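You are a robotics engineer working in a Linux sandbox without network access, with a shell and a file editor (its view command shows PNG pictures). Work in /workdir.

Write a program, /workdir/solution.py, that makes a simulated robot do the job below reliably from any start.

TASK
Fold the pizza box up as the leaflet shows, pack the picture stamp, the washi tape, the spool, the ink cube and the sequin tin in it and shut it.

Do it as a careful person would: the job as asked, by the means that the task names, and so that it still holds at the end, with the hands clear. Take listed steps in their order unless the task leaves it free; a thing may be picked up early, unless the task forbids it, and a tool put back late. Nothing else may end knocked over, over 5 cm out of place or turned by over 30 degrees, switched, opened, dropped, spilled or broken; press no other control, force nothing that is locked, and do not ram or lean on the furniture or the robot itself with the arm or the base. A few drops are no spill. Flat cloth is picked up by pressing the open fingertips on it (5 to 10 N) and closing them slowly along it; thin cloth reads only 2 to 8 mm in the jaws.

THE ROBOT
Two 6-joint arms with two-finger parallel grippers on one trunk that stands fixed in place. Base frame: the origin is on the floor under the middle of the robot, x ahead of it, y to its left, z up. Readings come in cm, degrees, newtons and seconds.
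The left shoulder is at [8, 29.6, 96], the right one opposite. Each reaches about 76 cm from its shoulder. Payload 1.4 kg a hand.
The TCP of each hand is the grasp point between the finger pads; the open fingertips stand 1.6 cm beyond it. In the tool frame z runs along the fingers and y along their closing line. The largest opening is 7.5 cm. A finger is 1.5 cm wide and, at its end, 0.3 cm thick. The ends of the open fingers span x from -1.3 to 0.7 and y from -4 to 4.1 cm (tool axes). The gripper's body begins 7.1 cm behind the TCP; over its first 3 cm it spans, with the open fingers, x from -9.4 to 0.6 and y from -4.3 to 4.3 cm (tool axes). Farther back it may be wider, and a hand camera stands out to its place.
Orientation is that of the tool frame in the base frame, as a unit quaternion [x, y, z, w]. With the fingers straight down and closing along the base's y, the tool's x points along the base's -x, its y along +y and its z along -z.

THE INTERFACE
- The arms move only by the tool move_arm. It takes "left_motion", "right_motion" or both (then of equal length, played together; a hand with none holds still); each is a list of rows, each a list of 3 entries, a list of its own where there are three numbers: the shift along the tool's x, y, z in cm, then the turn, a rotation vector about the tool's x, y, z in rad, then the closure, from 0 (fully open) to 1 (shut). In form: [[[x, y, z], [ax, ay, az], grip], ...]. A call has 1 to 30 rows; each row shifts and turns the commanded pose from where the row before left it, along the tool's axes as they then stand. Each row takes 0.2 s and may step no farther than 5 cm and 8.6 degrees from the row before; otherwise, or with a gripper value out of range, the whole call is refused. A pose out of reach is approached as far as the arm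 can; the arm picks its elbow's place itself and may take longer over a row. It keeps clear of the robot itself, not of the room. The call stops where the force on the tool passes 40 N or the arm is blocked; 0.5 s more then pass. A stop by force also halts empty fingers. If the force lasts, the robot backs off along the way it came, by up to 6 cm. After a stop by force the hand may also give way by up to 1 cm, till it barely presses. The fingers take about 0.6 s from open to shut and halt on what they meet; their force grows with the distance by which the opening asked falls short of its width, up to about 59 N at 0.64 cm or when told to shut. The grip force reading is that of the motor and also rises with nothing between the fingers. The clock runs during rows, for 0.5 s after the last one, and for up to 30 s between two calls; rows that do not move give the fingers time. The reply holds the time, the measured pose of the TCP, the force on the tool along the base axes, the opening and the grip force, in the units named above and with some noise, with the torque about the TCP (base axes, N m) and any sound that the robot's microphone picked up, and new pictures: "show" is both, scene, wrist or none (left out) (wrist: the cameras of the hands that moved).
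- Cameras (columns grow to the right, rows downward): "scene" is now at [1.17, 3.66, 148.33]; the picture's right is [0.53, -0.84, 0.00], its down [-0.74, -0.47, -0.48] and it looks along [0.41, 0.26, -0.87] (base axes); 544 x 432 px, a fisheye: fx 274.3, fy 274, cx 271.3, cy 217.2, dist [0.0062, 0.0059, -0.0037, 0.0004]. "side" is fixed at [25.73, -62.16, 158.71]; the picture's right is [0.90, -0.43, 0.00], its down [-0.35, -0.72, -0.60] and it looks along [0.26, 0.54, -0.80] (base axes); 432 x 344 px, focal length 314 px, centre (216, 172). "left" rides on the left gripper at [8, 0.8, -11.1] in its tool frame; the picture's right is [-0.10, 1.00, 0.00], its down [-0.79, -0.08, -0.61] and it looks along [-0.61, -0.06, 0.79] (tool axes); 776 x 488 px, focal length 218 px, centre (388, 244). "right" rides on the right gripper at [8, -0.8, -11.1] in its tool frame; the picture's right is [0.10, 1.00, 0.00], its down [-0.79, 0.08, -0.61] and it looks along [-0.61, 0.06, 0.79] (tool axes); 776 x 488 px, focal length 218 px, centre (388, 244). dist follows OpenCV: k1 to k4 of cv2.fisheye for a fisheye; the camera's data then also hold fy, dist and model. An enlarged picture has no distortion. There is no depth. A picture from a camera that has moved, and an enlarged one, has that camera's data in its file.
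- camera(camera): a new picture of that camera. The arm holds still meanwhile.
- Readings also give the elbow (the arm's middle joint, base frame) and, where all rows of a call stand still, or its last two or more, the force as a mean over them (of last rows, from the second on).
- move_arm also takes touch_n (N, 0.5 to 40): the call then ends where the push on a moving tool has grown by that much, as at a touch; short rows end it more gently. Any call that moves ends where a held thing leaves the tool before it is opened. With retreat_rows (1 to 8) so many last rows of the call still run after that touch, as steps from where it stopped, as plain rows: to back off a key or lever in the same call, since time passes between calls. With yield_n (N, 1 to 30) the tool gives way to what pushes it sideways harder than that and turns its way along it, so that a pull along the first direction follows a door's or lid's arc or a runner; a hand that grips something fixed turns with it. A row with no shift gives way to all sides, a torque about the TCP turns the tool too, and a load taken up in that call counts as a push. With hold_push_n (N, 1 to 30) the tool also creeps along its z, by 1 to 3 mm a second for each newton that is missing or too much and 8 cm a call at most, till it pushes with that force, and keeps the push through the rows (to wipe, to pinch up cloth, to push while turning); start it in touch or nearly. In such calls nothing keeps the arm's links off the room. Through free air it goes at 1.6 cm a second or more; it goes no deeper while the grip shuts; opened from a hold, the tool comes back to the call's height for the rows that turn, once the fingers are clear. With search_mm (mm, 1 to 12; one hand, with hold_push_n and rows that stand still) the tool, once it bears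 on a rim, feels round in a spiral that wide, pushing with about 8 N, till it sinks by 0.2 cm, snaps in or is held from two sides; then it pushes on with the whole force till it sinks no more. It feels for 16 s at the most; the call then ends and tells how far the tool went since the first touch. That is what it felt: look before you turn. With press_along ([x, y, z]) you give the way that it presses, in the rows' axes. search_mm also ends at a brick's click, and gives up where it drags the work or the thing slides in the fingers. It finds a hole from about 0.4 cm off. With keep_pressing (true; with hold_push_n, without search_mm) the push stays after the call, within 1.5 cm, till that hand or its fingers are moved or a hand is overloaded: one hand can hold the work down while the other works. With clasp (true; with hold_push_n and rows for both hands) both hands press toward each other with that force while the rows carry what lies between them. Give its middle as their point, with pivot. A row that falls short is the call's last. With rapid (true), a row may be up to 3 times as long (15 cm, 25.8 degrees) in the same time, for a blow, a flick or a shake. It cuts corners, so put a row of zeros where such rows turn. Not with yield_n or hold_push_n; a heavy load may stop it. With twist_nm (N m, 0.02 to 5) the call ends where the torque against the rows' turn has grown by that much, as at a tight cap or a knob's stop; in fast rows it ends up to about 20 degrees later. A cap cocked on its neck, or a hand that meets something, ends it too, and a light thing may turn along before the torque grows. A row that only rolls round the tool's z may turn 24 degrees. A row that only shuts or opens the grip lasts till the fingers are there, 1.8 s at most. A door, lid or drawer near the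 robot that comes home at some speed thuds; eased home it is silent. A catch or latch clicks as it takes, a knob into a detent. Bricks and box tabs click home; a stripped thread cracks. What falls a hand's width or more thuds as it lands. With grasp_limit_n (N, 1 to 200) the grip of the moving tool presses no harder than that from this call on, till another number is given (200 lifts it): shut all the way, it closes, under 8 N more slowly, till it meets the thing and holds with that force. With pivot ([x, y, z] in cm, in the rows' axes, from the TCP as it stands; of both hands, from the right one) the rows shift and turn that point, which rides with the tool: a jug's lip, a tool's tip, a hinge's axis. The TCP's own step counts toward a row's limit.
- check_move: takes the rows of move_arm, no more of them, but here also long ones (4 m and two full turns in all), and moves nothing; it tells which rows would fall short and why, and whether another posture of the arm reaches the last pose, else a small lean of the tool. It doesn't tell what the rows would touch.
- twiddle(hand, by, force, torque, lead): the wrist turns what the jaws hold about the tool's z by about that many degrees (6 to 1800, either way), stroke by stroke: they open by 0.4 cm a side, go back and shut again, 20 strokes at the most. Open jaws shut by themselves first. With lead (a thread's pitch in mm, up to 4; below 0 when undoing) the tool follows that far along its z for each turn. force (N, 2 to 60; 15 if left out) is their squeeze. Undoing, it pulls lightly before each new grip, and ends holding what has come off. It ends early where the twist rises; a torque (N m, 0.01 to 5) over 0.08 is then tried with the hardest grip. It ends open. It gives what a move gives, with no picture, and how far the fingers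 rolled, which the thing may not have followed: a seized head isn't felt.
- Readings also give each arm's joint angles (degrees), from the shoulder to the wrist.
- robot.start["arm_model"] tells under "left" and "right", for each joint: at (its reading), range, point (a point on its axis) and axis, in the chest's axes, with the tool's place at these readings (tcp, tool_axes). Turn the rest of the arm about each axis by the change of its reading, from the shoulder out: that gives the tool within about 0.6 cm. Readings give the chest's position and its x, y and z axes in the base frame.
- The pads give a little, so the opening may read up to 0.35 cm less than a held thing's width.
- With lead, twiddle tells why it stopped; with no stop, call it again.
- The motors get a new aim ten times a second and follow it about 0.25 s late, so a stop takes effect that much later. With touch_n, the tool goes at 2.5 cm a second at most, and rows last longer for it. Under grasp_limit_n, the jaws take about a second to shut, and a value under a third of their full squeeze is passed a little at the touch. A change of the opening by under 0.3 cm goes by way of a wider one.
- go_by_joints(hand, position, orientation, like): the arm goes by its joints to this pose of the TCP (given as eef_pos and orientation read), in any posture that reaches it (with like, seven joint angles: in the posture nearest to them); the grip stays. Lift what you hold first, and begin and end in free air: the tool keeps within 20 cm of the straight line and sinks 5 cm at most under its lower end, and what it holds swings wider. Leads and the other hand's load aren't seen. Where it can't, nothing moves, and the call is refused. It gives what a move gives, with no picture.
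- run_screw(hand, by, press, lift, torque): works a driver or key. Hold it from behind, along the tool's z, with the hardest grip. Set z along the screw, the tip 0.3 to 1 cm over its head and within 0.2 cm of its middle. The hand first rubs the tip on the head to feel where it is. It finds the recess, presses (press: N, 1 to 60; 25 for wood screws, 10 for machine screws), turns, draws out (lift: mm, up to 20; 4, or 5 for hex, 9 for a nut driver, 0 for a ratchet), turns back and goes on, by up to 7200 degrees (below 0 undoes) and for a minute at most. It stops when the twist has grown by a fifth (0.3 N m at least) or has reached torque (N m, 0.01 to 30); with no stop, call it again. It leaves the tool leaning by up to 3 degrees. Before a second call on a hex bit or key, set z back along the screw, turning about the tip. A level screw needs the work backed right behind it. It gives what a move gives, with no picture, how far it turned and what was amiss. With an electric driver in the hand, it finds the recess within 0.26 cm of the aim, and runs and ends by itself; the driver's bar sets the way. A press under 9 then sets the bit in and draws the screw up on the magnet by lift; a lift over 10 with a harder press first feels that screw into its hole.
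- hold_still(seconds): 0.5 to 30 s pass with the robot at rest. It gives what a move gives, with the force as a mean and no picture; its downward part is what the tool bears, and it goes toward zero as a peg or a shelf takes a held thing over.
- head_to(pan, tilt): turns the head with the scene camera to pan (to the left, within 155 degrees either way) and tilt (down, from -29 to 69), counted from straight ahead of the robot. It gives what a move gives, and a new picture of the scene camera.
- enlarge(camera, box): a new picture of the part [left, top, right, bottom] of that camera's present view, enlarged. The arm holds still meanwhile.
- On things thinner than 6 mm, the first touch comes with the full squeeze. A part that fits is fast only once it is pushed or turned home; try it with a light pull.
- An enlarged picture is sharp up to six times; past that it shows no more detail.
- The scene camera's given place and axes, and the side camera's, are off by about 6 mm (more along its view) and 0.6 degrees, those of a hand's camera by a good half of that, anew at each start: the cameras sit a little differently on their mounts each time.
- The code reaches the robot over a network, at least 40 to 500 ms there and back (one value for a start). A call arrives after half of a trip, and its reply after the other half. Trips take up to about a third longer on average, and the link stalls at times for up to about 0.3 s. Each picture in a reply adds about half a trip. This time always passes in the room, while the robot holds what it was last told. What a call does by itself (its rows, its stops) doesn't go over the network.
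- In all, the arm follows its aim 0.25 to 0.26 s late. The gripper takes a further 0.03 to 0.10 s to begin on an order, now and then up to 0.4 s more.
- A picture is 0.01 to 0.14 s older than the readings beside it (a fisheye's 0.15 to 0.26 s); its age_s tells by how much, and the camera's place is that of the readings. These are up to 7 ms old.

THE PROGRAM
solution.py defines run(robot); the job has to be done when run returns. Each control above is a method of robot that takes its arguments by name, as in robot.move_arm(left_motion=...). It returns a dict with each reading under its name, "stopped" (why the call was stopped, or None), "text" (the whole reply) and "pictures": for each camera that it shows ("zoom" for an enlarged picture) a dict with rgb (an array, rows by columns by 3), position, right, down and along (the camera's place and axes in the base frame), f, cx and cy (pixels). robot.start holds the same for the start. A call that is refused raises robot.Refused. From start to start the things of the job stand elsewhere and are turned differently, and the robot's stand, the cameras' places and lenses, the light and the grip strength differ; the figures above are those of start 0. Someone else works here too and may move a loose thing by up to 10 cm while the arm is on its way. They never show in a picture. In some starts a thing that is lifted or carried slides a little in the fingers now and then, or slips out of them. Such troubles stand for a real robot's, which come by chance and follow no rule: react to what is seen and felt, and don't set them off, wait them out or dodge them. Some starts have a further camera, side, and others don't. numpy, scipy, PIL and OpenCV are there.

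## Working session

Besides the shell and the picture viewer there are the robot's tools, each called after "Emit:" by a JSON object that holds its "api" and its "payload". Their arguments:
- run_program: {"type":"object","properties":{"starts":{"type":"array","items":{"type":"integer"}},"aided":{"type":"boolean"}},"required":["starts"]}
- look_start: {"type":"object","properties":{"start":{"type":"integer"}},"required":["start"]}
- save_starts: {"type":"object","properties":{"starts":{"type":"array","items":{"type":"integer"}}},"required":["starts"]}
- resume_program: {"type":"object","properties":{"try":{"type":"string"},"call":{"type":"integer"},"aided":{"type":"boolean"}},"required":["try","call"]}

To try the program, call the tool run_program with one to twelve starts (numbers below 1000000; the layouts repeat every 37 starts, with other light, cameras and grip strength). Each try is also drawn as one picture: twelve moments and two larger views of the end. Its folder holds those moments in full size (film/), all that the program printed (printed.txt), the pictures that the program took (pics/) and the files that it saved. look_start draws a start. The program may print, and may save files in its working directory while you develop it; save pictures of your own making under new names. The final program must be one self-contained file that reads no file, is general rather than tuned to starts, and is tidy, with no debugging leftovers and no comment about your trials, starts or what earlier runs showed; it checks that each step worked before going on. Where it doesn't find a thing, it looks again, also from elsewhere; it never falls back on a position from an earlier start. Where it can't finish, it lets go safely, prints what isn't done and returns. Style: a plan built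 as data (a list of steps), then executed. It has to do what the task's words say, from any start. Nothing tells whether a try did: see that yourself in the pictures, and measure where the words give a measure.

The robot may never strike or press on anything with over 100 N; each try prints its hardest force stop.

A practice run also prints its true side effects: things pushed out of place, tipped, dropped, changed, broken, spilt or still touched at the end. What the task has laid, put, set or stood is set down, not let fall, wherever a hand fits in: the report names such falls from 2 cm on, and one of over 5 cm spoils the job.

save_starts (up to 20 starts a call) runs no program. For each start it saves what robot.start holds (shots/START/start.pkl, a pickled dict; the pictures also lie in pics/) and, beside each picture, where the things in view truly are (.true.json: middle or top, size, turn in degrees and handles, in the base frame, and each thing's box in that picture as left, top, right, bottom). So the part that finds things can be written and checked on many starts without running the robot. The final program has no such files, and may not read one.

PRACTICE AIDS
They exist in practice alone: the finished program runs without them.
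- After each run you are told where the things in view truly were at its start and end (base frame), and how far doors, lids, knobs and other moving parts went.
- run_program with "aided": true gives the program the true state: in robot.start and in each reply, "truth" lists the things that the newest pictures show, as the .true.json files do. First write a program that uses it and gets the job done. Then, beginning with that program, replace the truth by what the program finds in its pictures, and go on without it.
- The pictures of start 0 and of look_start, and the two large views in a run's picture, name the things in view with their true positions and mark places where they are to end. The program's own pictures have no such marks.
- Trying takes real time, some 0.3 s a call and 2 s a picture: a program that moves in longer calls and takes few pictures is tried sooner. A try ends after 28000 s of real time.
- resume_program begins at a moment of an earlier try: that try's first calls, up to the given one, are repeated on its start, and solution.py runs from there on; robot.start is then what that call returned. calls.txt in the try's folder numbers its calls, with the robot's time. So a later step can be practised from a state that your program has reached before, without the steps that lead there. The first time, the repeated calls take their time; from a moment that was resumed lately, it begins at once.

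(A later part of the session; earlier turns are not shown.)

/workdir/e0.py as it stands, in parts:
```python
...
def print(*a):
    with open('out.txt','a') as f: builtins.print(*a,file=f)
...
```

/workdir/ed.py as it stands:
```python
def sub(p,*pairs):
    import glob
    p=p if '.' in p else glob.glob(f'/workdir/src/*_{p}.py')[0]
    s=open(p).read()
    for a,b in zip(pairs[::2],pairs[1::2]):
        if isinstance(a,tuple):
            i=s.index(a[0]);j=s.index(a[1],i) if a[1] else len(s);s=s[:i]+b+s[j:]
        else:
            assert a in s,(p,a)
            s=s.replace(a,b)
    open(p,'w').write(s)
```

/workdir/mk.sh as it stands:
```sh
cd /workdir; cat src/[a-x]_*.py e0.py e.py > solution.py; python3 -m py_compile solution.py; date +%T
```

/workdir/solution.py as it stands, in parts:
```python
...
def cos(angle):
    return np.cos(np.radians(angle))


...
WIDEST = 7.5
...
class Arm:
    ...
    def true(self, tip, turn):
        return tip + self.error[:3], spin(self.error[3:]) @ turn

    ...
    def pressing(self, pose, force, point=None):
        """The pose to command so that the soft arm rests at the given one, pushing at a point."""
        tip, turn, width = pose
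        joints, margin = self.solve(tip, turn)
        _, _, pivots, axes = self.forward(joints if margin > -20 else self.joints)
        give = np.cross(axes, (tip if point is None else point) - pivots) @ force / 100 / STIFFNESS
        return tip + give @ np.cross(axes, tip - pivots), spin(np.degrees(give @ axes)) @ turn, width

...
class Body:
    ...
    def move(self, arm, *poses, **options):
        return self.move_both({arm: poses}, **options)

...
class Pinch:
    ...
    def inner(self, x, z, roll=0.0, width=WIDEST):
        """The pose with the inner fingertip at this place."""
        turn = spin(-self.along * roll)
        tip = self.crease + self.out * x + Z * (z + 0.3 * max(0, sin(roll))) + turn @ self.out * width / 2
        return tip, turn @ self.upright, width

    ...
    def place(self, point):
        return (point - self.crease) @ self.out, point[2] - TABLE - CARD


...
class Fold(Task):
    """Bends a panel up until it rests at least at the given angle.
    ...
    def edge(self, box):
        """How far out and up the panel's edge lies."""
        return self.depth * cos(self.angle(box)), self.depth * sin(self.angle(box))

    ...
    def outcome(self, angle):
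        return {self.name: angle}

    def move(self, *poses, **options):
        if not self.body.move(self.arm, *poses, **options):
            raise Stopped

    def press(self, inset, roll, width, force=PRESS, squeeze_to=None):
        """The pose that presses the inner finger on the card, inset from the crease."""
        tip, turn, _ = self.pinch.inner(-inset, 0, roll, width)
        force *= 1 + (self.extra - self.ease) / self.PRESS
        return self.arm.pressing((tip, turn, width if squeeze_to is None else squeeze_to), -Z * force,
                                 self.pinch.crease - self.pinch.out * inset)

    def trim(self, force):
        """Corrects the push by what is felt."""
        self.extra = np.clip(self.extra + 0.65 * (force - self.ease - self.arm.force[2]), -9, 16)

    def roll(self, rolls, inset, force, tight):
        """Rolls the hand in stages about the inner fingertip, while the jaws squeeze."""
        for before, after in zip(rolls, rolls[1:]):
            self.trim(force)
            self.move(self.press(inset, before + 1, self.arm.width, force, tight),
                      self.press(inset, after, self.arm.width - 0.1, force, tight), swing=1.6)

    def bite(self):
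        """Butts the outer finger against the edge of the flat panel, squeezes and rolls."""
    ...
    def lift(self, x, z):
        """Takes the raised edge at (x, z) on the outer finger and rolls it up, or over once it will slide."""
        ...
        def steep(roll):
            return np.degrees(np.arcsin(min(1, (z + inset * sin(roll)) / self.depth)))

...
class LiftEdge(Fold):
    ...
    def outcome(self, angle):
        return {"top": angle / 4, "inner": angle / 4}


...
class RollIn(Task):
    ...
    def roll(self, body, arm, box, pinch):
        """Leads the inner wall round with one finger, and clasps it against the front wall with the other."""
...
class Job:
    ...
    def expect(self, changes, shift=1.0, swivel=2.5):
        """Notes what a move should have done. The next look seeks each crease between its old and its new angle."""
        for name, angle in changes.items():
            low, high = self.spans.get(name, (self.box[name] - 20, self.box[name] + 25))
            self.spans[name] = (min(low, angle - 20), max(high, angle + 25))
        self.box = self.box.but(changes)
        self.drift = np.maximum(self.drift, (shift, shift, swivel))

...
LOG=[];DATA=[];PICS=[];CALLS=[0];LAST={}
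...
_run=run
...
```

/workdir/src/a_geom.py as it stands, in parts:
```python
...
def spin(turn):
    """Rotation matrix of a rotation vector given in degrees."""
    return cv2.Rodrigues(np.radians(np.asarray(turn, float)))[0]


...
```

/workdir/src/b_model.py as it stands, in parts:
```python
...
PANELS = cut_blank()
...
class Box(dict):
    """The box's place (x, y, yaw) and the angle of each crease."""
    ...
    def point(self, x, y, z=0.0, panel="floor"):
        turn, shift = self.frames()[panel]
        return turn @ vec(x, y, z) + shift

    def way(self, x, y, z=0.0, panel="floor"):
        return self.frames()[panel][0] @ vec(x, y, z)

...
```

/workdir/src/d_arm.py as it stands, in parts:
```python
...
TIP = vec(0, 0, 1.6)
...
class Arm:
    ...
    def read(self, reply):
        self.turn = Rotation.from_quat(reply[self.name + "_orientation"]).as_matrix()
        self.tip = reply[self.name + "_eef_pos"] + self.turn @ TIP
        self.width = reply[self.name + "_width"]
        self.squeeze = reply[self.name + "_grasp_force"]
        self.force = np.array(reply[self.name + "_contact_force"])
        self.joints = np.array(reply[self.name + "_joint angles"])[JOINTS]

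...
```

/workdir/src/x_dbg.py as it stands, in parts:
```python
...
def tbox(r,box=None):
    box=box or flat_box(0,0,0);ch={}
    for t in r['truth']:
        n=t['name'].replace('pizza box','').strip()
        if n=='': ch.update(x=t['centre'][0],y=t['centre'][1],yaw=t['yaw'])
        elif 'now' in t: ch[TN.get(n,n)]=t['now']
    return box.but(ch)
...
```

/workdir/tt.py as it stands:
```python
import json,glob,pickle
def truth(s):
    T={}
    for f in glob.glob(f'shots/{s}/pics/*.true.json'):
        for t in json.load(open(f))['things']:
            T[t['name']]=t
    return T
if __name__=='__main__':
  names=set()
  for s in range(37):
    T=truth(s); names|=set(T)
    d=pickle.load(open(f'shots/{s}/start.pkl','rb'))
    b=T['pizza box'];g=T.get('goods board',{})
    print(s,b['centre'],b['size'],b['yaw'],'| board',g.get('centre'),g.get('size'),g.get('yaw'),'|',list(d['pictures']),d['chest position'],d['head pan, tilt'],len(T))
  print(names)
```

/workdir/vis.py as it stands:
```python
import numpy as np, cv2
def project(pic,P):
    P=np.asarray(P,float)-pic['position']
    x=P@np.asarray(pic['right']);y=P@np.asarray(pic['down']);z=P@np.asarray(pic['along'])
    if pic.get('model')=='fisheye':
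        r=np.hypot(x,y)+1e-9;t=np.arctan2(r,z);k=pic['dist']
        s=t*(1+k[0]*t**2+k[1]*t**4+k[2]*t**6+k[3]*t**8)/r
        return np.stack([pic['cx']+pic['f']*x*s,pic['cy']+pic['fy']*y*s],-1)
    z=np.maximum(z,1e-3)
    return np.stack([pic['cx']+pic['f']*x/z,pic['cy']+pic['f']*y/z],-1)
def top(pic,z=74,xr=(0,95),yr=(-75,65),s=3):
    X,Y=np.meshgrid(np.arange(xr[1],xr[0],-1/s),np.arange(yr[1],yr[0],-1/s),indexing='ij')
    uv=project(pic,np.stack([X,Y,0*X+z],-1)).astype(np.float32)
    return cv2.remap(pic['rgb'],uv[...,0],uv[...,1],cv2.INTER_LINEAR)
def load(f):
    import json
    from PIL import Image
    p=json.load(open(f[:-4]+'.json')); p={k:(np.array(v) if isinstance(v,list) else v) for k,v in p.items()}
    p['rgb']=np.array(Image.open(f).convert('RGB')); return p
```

```bash
cd /workdir && for s in 5 10 23; do echo "== $s"; grep -v spot runs/096_start$s/out.txt | cut -c1-170; done
```

```text
== 5
 L0 c10/5 t16 r m1.0 x 55 y -32 yaw 146
 L4 c55/33 t101 r m0.9 x 57 Rside 6
 L6 c67/43 t123 r m0.9 Rside 16
 L7 c77/52 t143 r m0.9 x 58 Rside 21
 L8 c87/61 t163 r m0.9 y -33 yaw 143 Rside 25
 L10 c99/71 t186 r m0.8 x 59 Rside 31
 L11 c109/80 t206 r m0.9 Rside 52
 L12 c120/90 t232 r m0.9 y -34
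shift right ('press', 5, 0, 120, 0) [ 60. -34. 144.] [ 52. -28. 144.]
 L14 c127/95 t254 r m0.9 x 53 y -28 yaw 146
 L15 c140/107 t292 r m0.9 Rside 72
shift right ('right side', 0, -1, 0, 0) [ 54. -29. 146.] [ 50. -17. 146.]
 L17 c148/113 t310 r m1.0 x 50 y -18
 L19 c162/125 t337 r m1.0 x 48
 L21 c176/137 t365 r m0.9 x 47 y -16 Lside 12
 L23 c188/147 t388 r m0.9 x 45 yaw 149 Lside 21
 L24 c198/156 t408 r m0.8 x 44 y -15 Lside 29
 L25 c208/165 t429 r m0.5 x 40 y -10 yaw 154 Lside 47 Lside 47!=34
  )) 166 thud
 L26 c210/166 t436 r m0.0 x 43 y -15 yaw 151 Lside 34
 L27 c212/167 t441 r m0.0 Lside 39
 L28 c214/168 t448 r m0.0 Lside 33
stopped, as the box does not look as it should; not done: stand the sides up, crease the sides, turn the ears in, raise the front wall, roll the inner wall into its slots
== 10
 L0 c10/5 t15 r m0.9 x 51 y -29 yaw 173
 L3 c45/24 t70 r m1.0 Rside 11
 L4 c55/33 t89 r m1.0 x 53 Rside 20
shift right ('press', 0, 0, 90, 0) [ 53. -29. 173.] [ 51. -26. 173.]
 L6 c62/38 t100 r m1.0 x 51 y -26
 L7 c72/47 t119 r m1.0 x 53 Rside 23
shift right ('press', 0, 0, 90, 0) [ 53. -26. 174.] [ 51. -24. 174.]
 L9 c79/52 t132 r m1.0 x 52 y -24
  !! 58 stopped in row 4 (right hand): the force on the tool passed  []
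 L10 c88/60 t147 r m1.0 x 54
shift right ('press', 0, 0, 90, 0) [ 54. -24. 175.] [ 50. -24. 175.]
 L11 c90/61 t150 r m0.9 front 4
 L12 c95/65 t159 r m1.0 x 52
  !! 71 stopped in row 4 (right hand): the force on the tool passed  []
 L13 c104/73 t174 r m1.0 x 55 yaw 177
stopped, as the right side cannot be reached; not done: stand the sides up, crease the sides, turn the ears in, raise the front wall, roll the inner wall into its slots, 
== 23
 L0 c10/5 t16 r m0.9 x 46 y -17 yaw 346
 L3 c43/22 t70 r m1.0 x 45 Rside 9
 L5 c55/32 t93 r m0.9 x 43 y -15 yaw 341 Rside 14
 L7 c67/42 t113 r m1.0 x 41 Rside 22
 L9 c79/52 t134 r m1.0 x 39 y -14 yaw 337
 L10 c89/61 t153 r m0.8 x 38 y -13 Rside 30
 L11 c99/70 t172 r m0.8 x 36 y -12 yaw 332 Rside 38
 L12 c115/85 t207 r m0.8 Rside 81
shift right ('right side', 0, 1, 0, 0) [ 36. -12. 332.] [ 46. -33. 392.]
 L14 c123/91 t228 r m1.0 x 42 y -29 yaw 361 Rside 76 Rside 76!=65
shift right ('press', 0, 0, 0, 0) [ 42. -29. 361.] [ 50. -44. 361.]
 L15 c125/92 t234 r m0.9 Rside 72 Rside 72!=65
 L16 c130/96 t247 r m1.0 x 48 y -41
  !! 101 stopped in row 1 (right hand): the force on the tool passed  []
stopped, as the left side cannot be reached; not done: stand the sides up, crease the sides, turn the ears in, raise the front wall, roll the inner wall into its slots, s
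```

View /workdir/runs/096_start5/film.png

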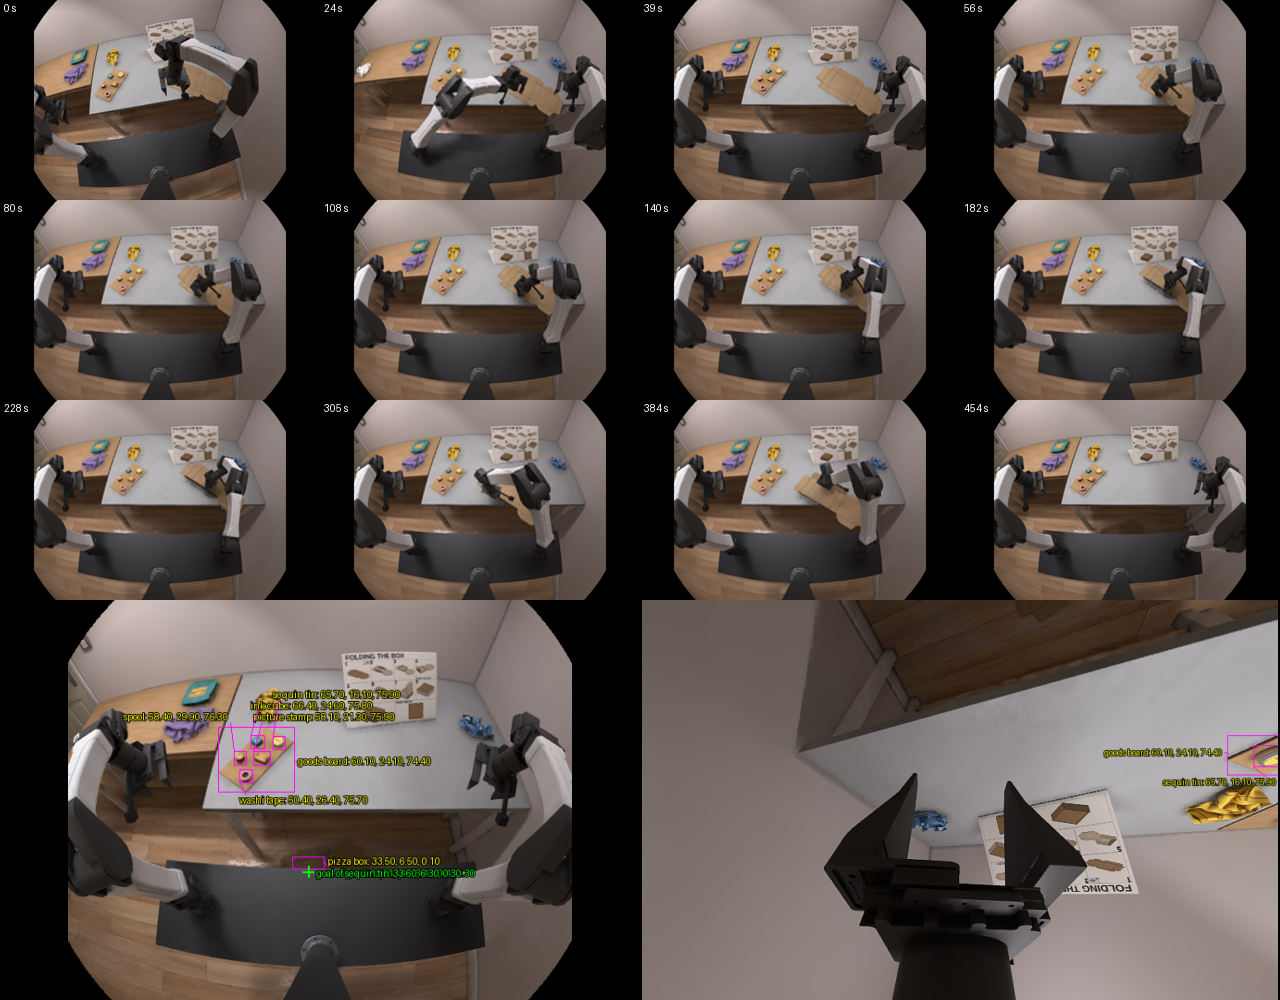

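```bash
cd /workdir; cat fp.py fl.py
```

```text
# passes per panel
from dev import *
import sys,os
exec(open('src/x_dbg.py').read())
for R in sorted(glob.glob(f'runs/{sys.argv[1]}_*')):
    if not os.path.exists(R+"/data.pkl"): continue
    L=pickle.load(open(f'{R}/log.pkl','rb'));D=pickle.load(open(f'{R}/data.pkl','rb'))
    rows={}
    for d,e in zip(D,D[1:]):
        n=d['arm'];B=Box(d['box']);i=d['call']
        if e['call']-i<5 or d['width']<7 or e['arm']!=n: continue
        p=B.local(d['tip'])
        name={(0,1):'right side',(0,-1):'left side',(2,1):'right wing',(2,-1):'left wing',(3,0):'flap',(-2,0):'inner'}.get((round(p[1]/10.5),round(p[0]/9)))
        F=[L[j][0][n+'_contact_force'][2] for j in range(i+1,e['call'])]
        if not name or max(F)<15 or p[2]>9: continue
        x=d['turn'][:,0];pitch=np.degrees(np.arcsin(x[2]))
        lift=F[0]>12
        r=rows.setdefault(name,[f"{n[0]} el{d['joints'][2]:.0f} p{pitch:.0f} roll{d['joints'][5]:.0f}"])
        mv=np.hypot(e['box']['x']-B['x'],e['box']['y']-B['y'])
        r.append((f"{F[0]:.0f}/{F[1]:.0f}" if lift else 'B')+f">{e['box'][name]:.0f}"+'*'*int(mv>.6))
    for k,v in rows.items():
        if len(v)>int(sys.argv[2]): print(R[14:],k,*v)
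# RUN ARM FROM TO crease : compact force log
from dev import *
import sys
exec(open('src/x_dbg.py').read())
run,n=sys.argv[1:3]
L=pickle.load(open(f'runs/{run}/log.pkl','rb'));D=pickle.load(open(f'runs/{run}/data.pkl','rb'))
looks={d['call'] for d in D}
for i,(r,c) in list(enumerate(L))[int(sys.argv[3]):int(sys.argv[4])]:
    K={TN.get(k,k):t.get('now') for t in r.get('truth',[]) for k in [t['name'].replace('pizza box','').strip()]}
    T=Rotation.from_quat(r[n+'_orientation']).as_matrix();t=r[n+'_eef_pos']+T@TIP
    if i in looks: print(f"\n{i} el{r[n+'_joint angles'][3]:.0f}",end=': ')
    print(f"[F{r[n+'_contact_force'][2]:.0f}/{np.hypot(*r[n+'_contact_force'][:2]):.0f} z{c[n][0][2]-74:.1f} w{r[n+'_width']:.1f}/{r[n+'_grasp_force']:.0f} a{K.get(sys.argv[5]) or 0:.0f}{'!'*bool(r['stopped'])}]",end='')
print()
```

```bash
cd /workdir; echo; python3 fp.py 096 1 | cut -c1-200
```

```text
10 right side r el115 p-0 roll93 B>11 26/22>20* 28/23>23* 27/24>25* 27/23>24*
13 right side r el117 p-15 roll-56 B>7* 26/25>18 26/26>25 27/24>14* 29/25>35 30/23>73 B>94
13 left side r el59 p-14 roll-71 B>8* 21/21>19* 22/21>27* 24/20>35* 22/18>69* B>92
13 inner r el83 p2 roll26 B>4* B>6*
13 right wing r el115 p-14 roll59 B>10 26/22>21 27/22>31 26/23>37 26/26>44 28/18>87
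13 left wing r el66 p-27 roll66 B>13* 22/21>24* 21/21>31* 23/20>91
13 flap r el96 p1 roll-29 B>16* 18/18>26* 18/20>58*
16 left side r el62 p-28 roll-78 B>8* 23/24>16* 24/22>17* 25/22>25* 25/24>27* 24/23>34* 25/26>70* B>89
16 right side r el85 p-1 roll-19 B>9* 25/23>15* 20/22>25* 25/22>35* 23/21>70 B>87*
16 inner r el80 p-15 roll42 26/24>7*
16 left wing r el59 p-26 roll64 B>11* 26/23>19* 27/25>24* 25/25>31* 28/24>61* 26/27>93
16 right wing r el114 p-26 roll56 B>4 B>5 29/24>7 B>17 28/25>24* 28/25>34 28/22>42* 29/22>84 26/22>97
16 flap r el60 p-29 roll-46 B>11* 26/22>20* 27/23>30* 28/22>56*
19 right side r el64 p-1 roll96 B>10* 24/22>17* 24/23>24* 23/23>28* 25/21>29* 22/21>47* 22/20>82 B>89
19 left side r el119 p0 roll49 B>3 B>3* B>9 26/24>10 B>14* 29/23>15 24/21>24* 26/22>31* 26/21>37* 26/18>72 B>88
19 inner r el78 p-13 roll-34 B>2* 22/22>3*
19 right wing r el62 p-0 roll-70 B>13* 26/24>21* 25/24>25* 23/24>31* 28/28>72 28/28>96
19 left wing l el82 p-16 roll-22 B>4 B>3 B>13 28/23>24* 27/23>32 28/26>38 27/26>44 27/22>86
19 flap r el65 p-26 roll39 B>6* 27/22>20* 28/27>31* 29/25>42* 28/23>75
20 left side r el84 p-1 roll-70 B>5 24/22>9* 25/23>9 B>12* 24/22>12 26/25>10* B>16* 19/22>22* 22/20>29* 29/25>52 29/26>80 B>89
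20 right side r el130 p-1 roll-52 B>-0 B>0 B>7 27/19>8* B>9 29/22>10 B>12* 24/22>16* 24/21>18* 27/18>-1* B>36 29/17>73 B>88
20 inner r el94 p-16 roll38 25/24>3*
20 right wing r el130 p0 roll47 B>6 24/20>22 26/19>29* 23/22>65 22/20>95
20 left wing r el93 p-27 roll71 B>-2 B>9* 28/27>20* 29/26>27* 29/26>70 31/29>98
20 flap r el107 p-0 roll-32 B>13* 27/25>20* 28/24>28* 27/24>62
23 right side r el61 p-28 roll-66 B>9* 25/22>14* 26/22>22* 24/23>25* 21/23>30* 23/22>38* 23/21>81
23 left side r el113 p-28 roll72 B>2*
34 right side r el136 p0 roll59 B>11* 25/26>19* 27/28>26* 24/27>32* 26/27>37* 24/22>70 B>94
34 left side r el78 p-0 roll84 B>12* 22/22>14* 23/19>15* 24/20>15* 23/19>20* 20/18>27* 23/20>31* 23/21>32* 24/20>52* 20/22>81 B>97
34 inner r el92 p4 roll25 B>2* B>4*
34 right wing r el114 p0 roll40 B>3 B>5 23/17>6 B>3 B>4 B>4 B>4 B>3 B>3 B>6 20/21>5 B>5 20/20>6 B>6 21/18>8 B>6 22/16>7 B>7
35 left side r el98 p-1 roll73 B>10 23/22>15* 23/22>19* 23/23>23* 26/22>25* 25/24>29* 23/25>33* 24/20>51* 26/27>81 B>91
35 right side r el128 p2 roll-46 B>9* 27/24>15* 27/23>21* 25/24>24* 27/23>28* 27/24>35* 26/20>71 B>90
35 inner r el110 p1 roll25 B>4* B>6*
35 right wing r el133 p-2 roll52 B>15* 26/21>21* 24/21>25* 24/24>31* 24/22>37* 25/23>84 22/22>96
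35 left wing r el99 p1 roll-105 B>12* 24/23>23* 21/21>28* 19/18>34* 20/19>91
35 flap r el114 p1 roll-30 B>18* 18/21>28* 14/17>35* 14/16>63*
5 right side r el106 p-27 roll-53 B>-2 B>6* 27/27>16 28/27>21* 27/27>25* 28/26>31* 30/20>52 26/23>51* 27/23>72
5 left side r el60 p-27 roll-48 B>3* B>12* 25/24>21* 24/22>29* 26/22>47*
6 right side r el118 p-28 roll-72 B>1* B>2* B>11* 25/20>12* 27/23>21 26/20>25 27/18>29* 24/14>70 B>86
6 left side r el79 p-15 roll-65 B>5 28/28>12 24/23>20* 24/23>21* 24/24>30* 24/5>29 25/25>53 30/31>70* B>85 B>92
6 inner r el114 p-18 roll31 B>3* 23/23>7*
6 right wing r el128 p-1 roll51 B>10 27/22>10 B>17 25/22>25* 25/22>28* 23/21>60* 22/20>89
6 left wing r el87 p0 roll-106 B>11* 22/26>17* 26/24>22* 25/25>28* 24/24>32* 24/23>85 27/29>97
6 flap r el110 p-2 roll-30 B>14* 21/24>22* 24/27>32* 28/18>64
9 left side r el65 p4 roll104 B>9* 24/26>16* 25/25>23* 25/24>25* 26/26>26* 27/26>29* 25/25>51 28/30>52* 30/29>52* 29/29>52 24/21>70* B>96*
9 right side r el111 p-18 roll-52 B>2 B>5 B>10* 23/25>15* 28/23>19* 27/23>21* 27/23>24* 26/24>24* 27/23>24* 31/21>30* 28/26>35* 28/21>68* B>88
```

```bash
cd /workdir && cat > fl.py <<'EOF'
# RUN ARM FROM TO crease : compact force log (H = inward lateral force felt, b = box creep inward, i = true inset of the inner finger as read)
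from dev import *
import sys
exec(open('src/x_dbg.py').read())
run,n=sys.argv[1:3];name=sys.argv[5]
L=pickle.load(open(f'runs/{run}/log.pkl','rb'));D=pickle.load(open(f'runs/{run}/data.pkl','rb'))
looks={d['call']:d for d in D};B=None;B0=None;err=np.zeros(6)
for i,(r,c) in list(enumerate(L))[:int(sys.argv[4])]:
    B=tbox(r,B)
    if i in looks and looks[i]['arm']==n: err=looks[i]['error'];B0=B;E=Box(looks[i]['box'])
    if i<int(sys.argv[3]): continue
    T=Rotation.from_quat(r[n+'_orientation']).as_matrix();t=r[n+'_eef_pos']+T@TIP+err[:3];T=spin(err[3:])@T
    if i in looks: print(f"\n{i} el{r[n+'_joint angles'][3]:.0f}",end=': ')
    _,at,out,_=PANELS[name];o=B.way(*out);creep=(B0.point(*at)-B.point(*at))@o
    y=T[:,1]*np.sign(T[:,1]@o);w=r[n+'_width'];ins=(E.point(*at)-(t-y*w/2))@o-creep
    F=np.array(r[n+'_contact_force'])
    if F[2]>8 or abs(creep)>.05 and t[2]<77: print(f"[N{F[2]:.0f} H{F@o:.0f} r{np.degrees(np.arcsin(y[2])):.0f} i{ins:.1f} w{w:.1f}/{r[n+'_grasp_force']:.0f} a{B[name]:.0f}{f' b{creep:.1f}' if abs(creep)>.15 else ''}{'!'*bool(r['stopped'])}]",end='')
print()
EOF
python3 fl.py 096_start23 right 12 70 "right side"; python3 fl.py 096_start10 right 12 50 "right side"
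```

```text
[N29 H-6 r-3 i2.7 w7.4/0 a0][N28 H2 r-3 i2.3 w6.8/15 a0][N27 H3 r4 i2.3 w6.8/15 a9][N26 H-1 r10 i2.1 w6.5/13 a16][N24 H1 r17 i1.8 w6.0/9 a25][N19 H2 r26 i0.6 w4.7/4 a29][N2 H-9 r0 i0.2 w7.5/0 a9 b1.8]
22 el59: 
23 el59: [N25 H2 r-1 i2.3 w7.0/8 a9][N22 H3 r7 i2.3 w6.9/11 a21][N23 H-0 r15 i2.5 w6.8/8 a33][N12 H-0 r24 i0.2 w4.7/10 a31 b0.9][N22 H3 r32 i0.6 w4.5/0 a14 b0.9][N24 H4 r32 i0.6 w4.5/0 a14 b0.9][N1 H-8 r-0 i0.4 w7.5/0 a14 b2.2]
32 el57: 
33 el57: [N26 H0 r-0 i2.1 w6.8/14 a14][N22 H2 r8 i2.1 w6.7/8 a26][N21 H2 r16 i2.2 w6.5/9 a38][N20 H2 r24 i2.0 w6.1/7 a48][N16 H2 r31 i0.3 w4.8/3 a44 b1.0][N15 H5 r32 i0.4 w4.5/0 a22 b1.1][N2 H-7 r0 i0.9 w7.5/0 a22 b1.6]
42 el59: 
43 el58: [N24 H3 r-0 i2.2 w6.7/8 a23][N23 H1 r8 i2.2 w6.5/12 a35][N22 H1 r16 i1.9 w6.1/8 a46][N16 H4 r24 i1.3 w5.3/4 a54 b0.4][N18 H5 r32 i0.4 w4.6/14 a49 b1.0][N20 H5 r32 i0.5 w4.6/14 a49 b1.0][N0 H-2 r0 i0.9 w7.5/0 a25 b1.7]
52 el67: [N21 H-1 r-0 i2.3 w6.8/12 a25][N23 H2 r8 i2.4 w6.6/10 a37][N22 H2 r16 i2.4 w6.2/8 a50][N18 H2 r24 i1.5 w5.3/5 a58 b0.4][N17 H6 r32 i0.4 w4.4/7 a58 b1.2][N19 H6 r32 i0.5 w4.4/7 a59 b1.2][N2 H-6 r0 i0.8 w7.5/0 a31 b2.0]
61 el72: [N23 H2 r-0 i2.5 w6.7/8 a31][N22 H1 r8 i2.6 w6.4/10 a44][N20 H3 r16 i2.4 w5.9/7 a57][N12 H4 r25 i0.5 w4.2/4 a61 b0.9][N23 H6 r33 i0.8 w4.1/1 a70 b0.9][N23 H6 r33 i0.8 w4.1/0 a70 b0.9][N1 H-4 r0 i1.1 w7.5/0 a38 b1.9]
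[N7 H10 r-3 i2.2 w7.5/0 a0 b0.6][N30 H-3 r-1 i1.1 w7.5/0 a0 b0.6][N30 H4 r-1 i1.0 w7.0/15 a0 b0.3][N26 H3 r6 i1.3 w6.9/15 a10 b0.3][N23 H1 r11 i1.5 w6.8/16 a18 b0.3][N24 H2 r18 i1.4 w6.5/9 a28 b0.3][N21 H3 r25 i0.7 w4.8/0 a10 b0.3][N-2 H-4 r0 i1.9 w7.5/0 a10 b0.5]
24 el114: [N26 H1 r2 i0.9 w6.6/9 a10][N22 H2 r9 i1.4 w6.5/13 a21][N20 H1 r17 i1.3 w6.2/8 a31][N18 H3 r25 i0.9 w5.7/6 a41][N18 H7 r33 i-0.2 w4.7/20 a41 b0.4][N19 H6 r35 i-0.2 w4.7/10 a42 b0.4][N-2 H-4 r0 i1.1 w7.5/0 a19 b1.1]
33 el74: 
34 el78: [N2 H8 r-0 i8.3 w2.1/0 a19 b-1.5]
38 el113: [N28 H2 r2 i1.1 w6.9/0 a19][N23 H2 r9 i1.6 w6.5/8 a30][N19 H2 r17 i1.6 w6.2/7 a42][N14 H-1 r26 i0.3 w5.1/5 a45 b0.5][N21 H10 r34 i-0.1 w4.6/0 a23 b0.7][N20 H2 r34 i-0.1 w4.3/0 a23 b1.0][N-2 H-4 r0 i1.1 w7.5/0 a23 b1.6]
47 el72: 
48 el77: [N0 H4 r-1 i8.5 w2.1/0 a23 b-1.4]
```

```bash
cd /workdir
cat > p.py <<'EOF'
from ed import sub
sub('fold', ('            inset, roll, reached = self.bite()', '            job.expect(self.outcome(max'), '''            roll, reached = self.bite() if flat else self.lift(*self.edge(job.box))
            self.release(roll)
''',
('    def press(self, inset', '    def trim('), '''    def press(self, inset, roll, width, force=PRESS, squeeze_to=None):
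        """The pose that presses the inner finger on the card, inset from the crease.

        While the jaws squeeze, the arm also draws inward, or that finger would slide to the crease.
        """
        tip, turn, _ = self.pinch.inner(-inset, 0, roll, width)
        force *= 1 + (self.extra - self.ease) / self.PRESS
        inward = 0 if squeeze_to is None else np.interp(roll, (0, 15), (0.1, self.ratio))
        return self.arm.pressing((tip, turn, squeeze_to or width), -force * (Z + inward * self.pinch.out),
                                 self.pinch.crease - self.pinch.out * inset)

    def release(self, roll):
        """Eases off where the inner finger has come to be, so that it does not drag the box."""
        arm = self.arm
        inset = arm.width / 2 * cos(roll) - self.pinch.place(arm.true(arm.tip, arm.turn)[0])[0] - 0.5
        easing = np.linspace((roll, min(WIDEST, arm.width + 0.5), 11), (roll / 2, WIDEST, 3), 4)
        self.move(*(self.press(inset, *stage) for stage in easing), self.pinch.inner(-inset, 1))

'''
, '''        self.roll((-3, 4, 10, 17, 24), inset, 26, tight)
        return inset, 24, 30''', '''        self.roll((-3, 4, 10, 16, 22), inset, 26, tight)
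        return 22, 30''',
'(pivot, 30, 30 + steep(12))', '(30, 30 + steep(20))',
'return inset, last, reached', 'return last, reached',
'self.press(inset, after, self.arm.width - 0.1, force, tight), swing=1.6)', 'self.press(inset, after, self.arm.width - 0.1, force, tight), swing=1.6, **({"grasp_limit_n": self.late} if before > 12 else {}))',
'radius, lead = min(2.6, 0.55 * inset), 0.8', 'radius, lead = min(2.6, 0.55 * inset), 0.3',
)
EOF
python3 p.py
cat > e.py <<'EOF'
VAR=[(0.3,12),(0.3,9),(0.45,12),(0.45,9)];K=[0]
_fa=Fold.attempt
def fa(s,job,arm,key):
    K[0]+=1;s.ratio,s.late=VAR[(K[0]+int(job.room.board[0]*7))%4];n=len(LOG);_fa(s,job,arm,key);print('V',s.name,s.ratio,s.late,arm.name,n,len(LOG))
Fold.attempt=fa
_mp=make_plan
def make_plan(): p=_mp();return [p[0],p[5],p[6]]
def main(robot): _run(robot)
EOF
sh mk.sh; python3 -c "
import ast;ast.parse(open('solution.py').read())"
```

```text
01:40:22
```

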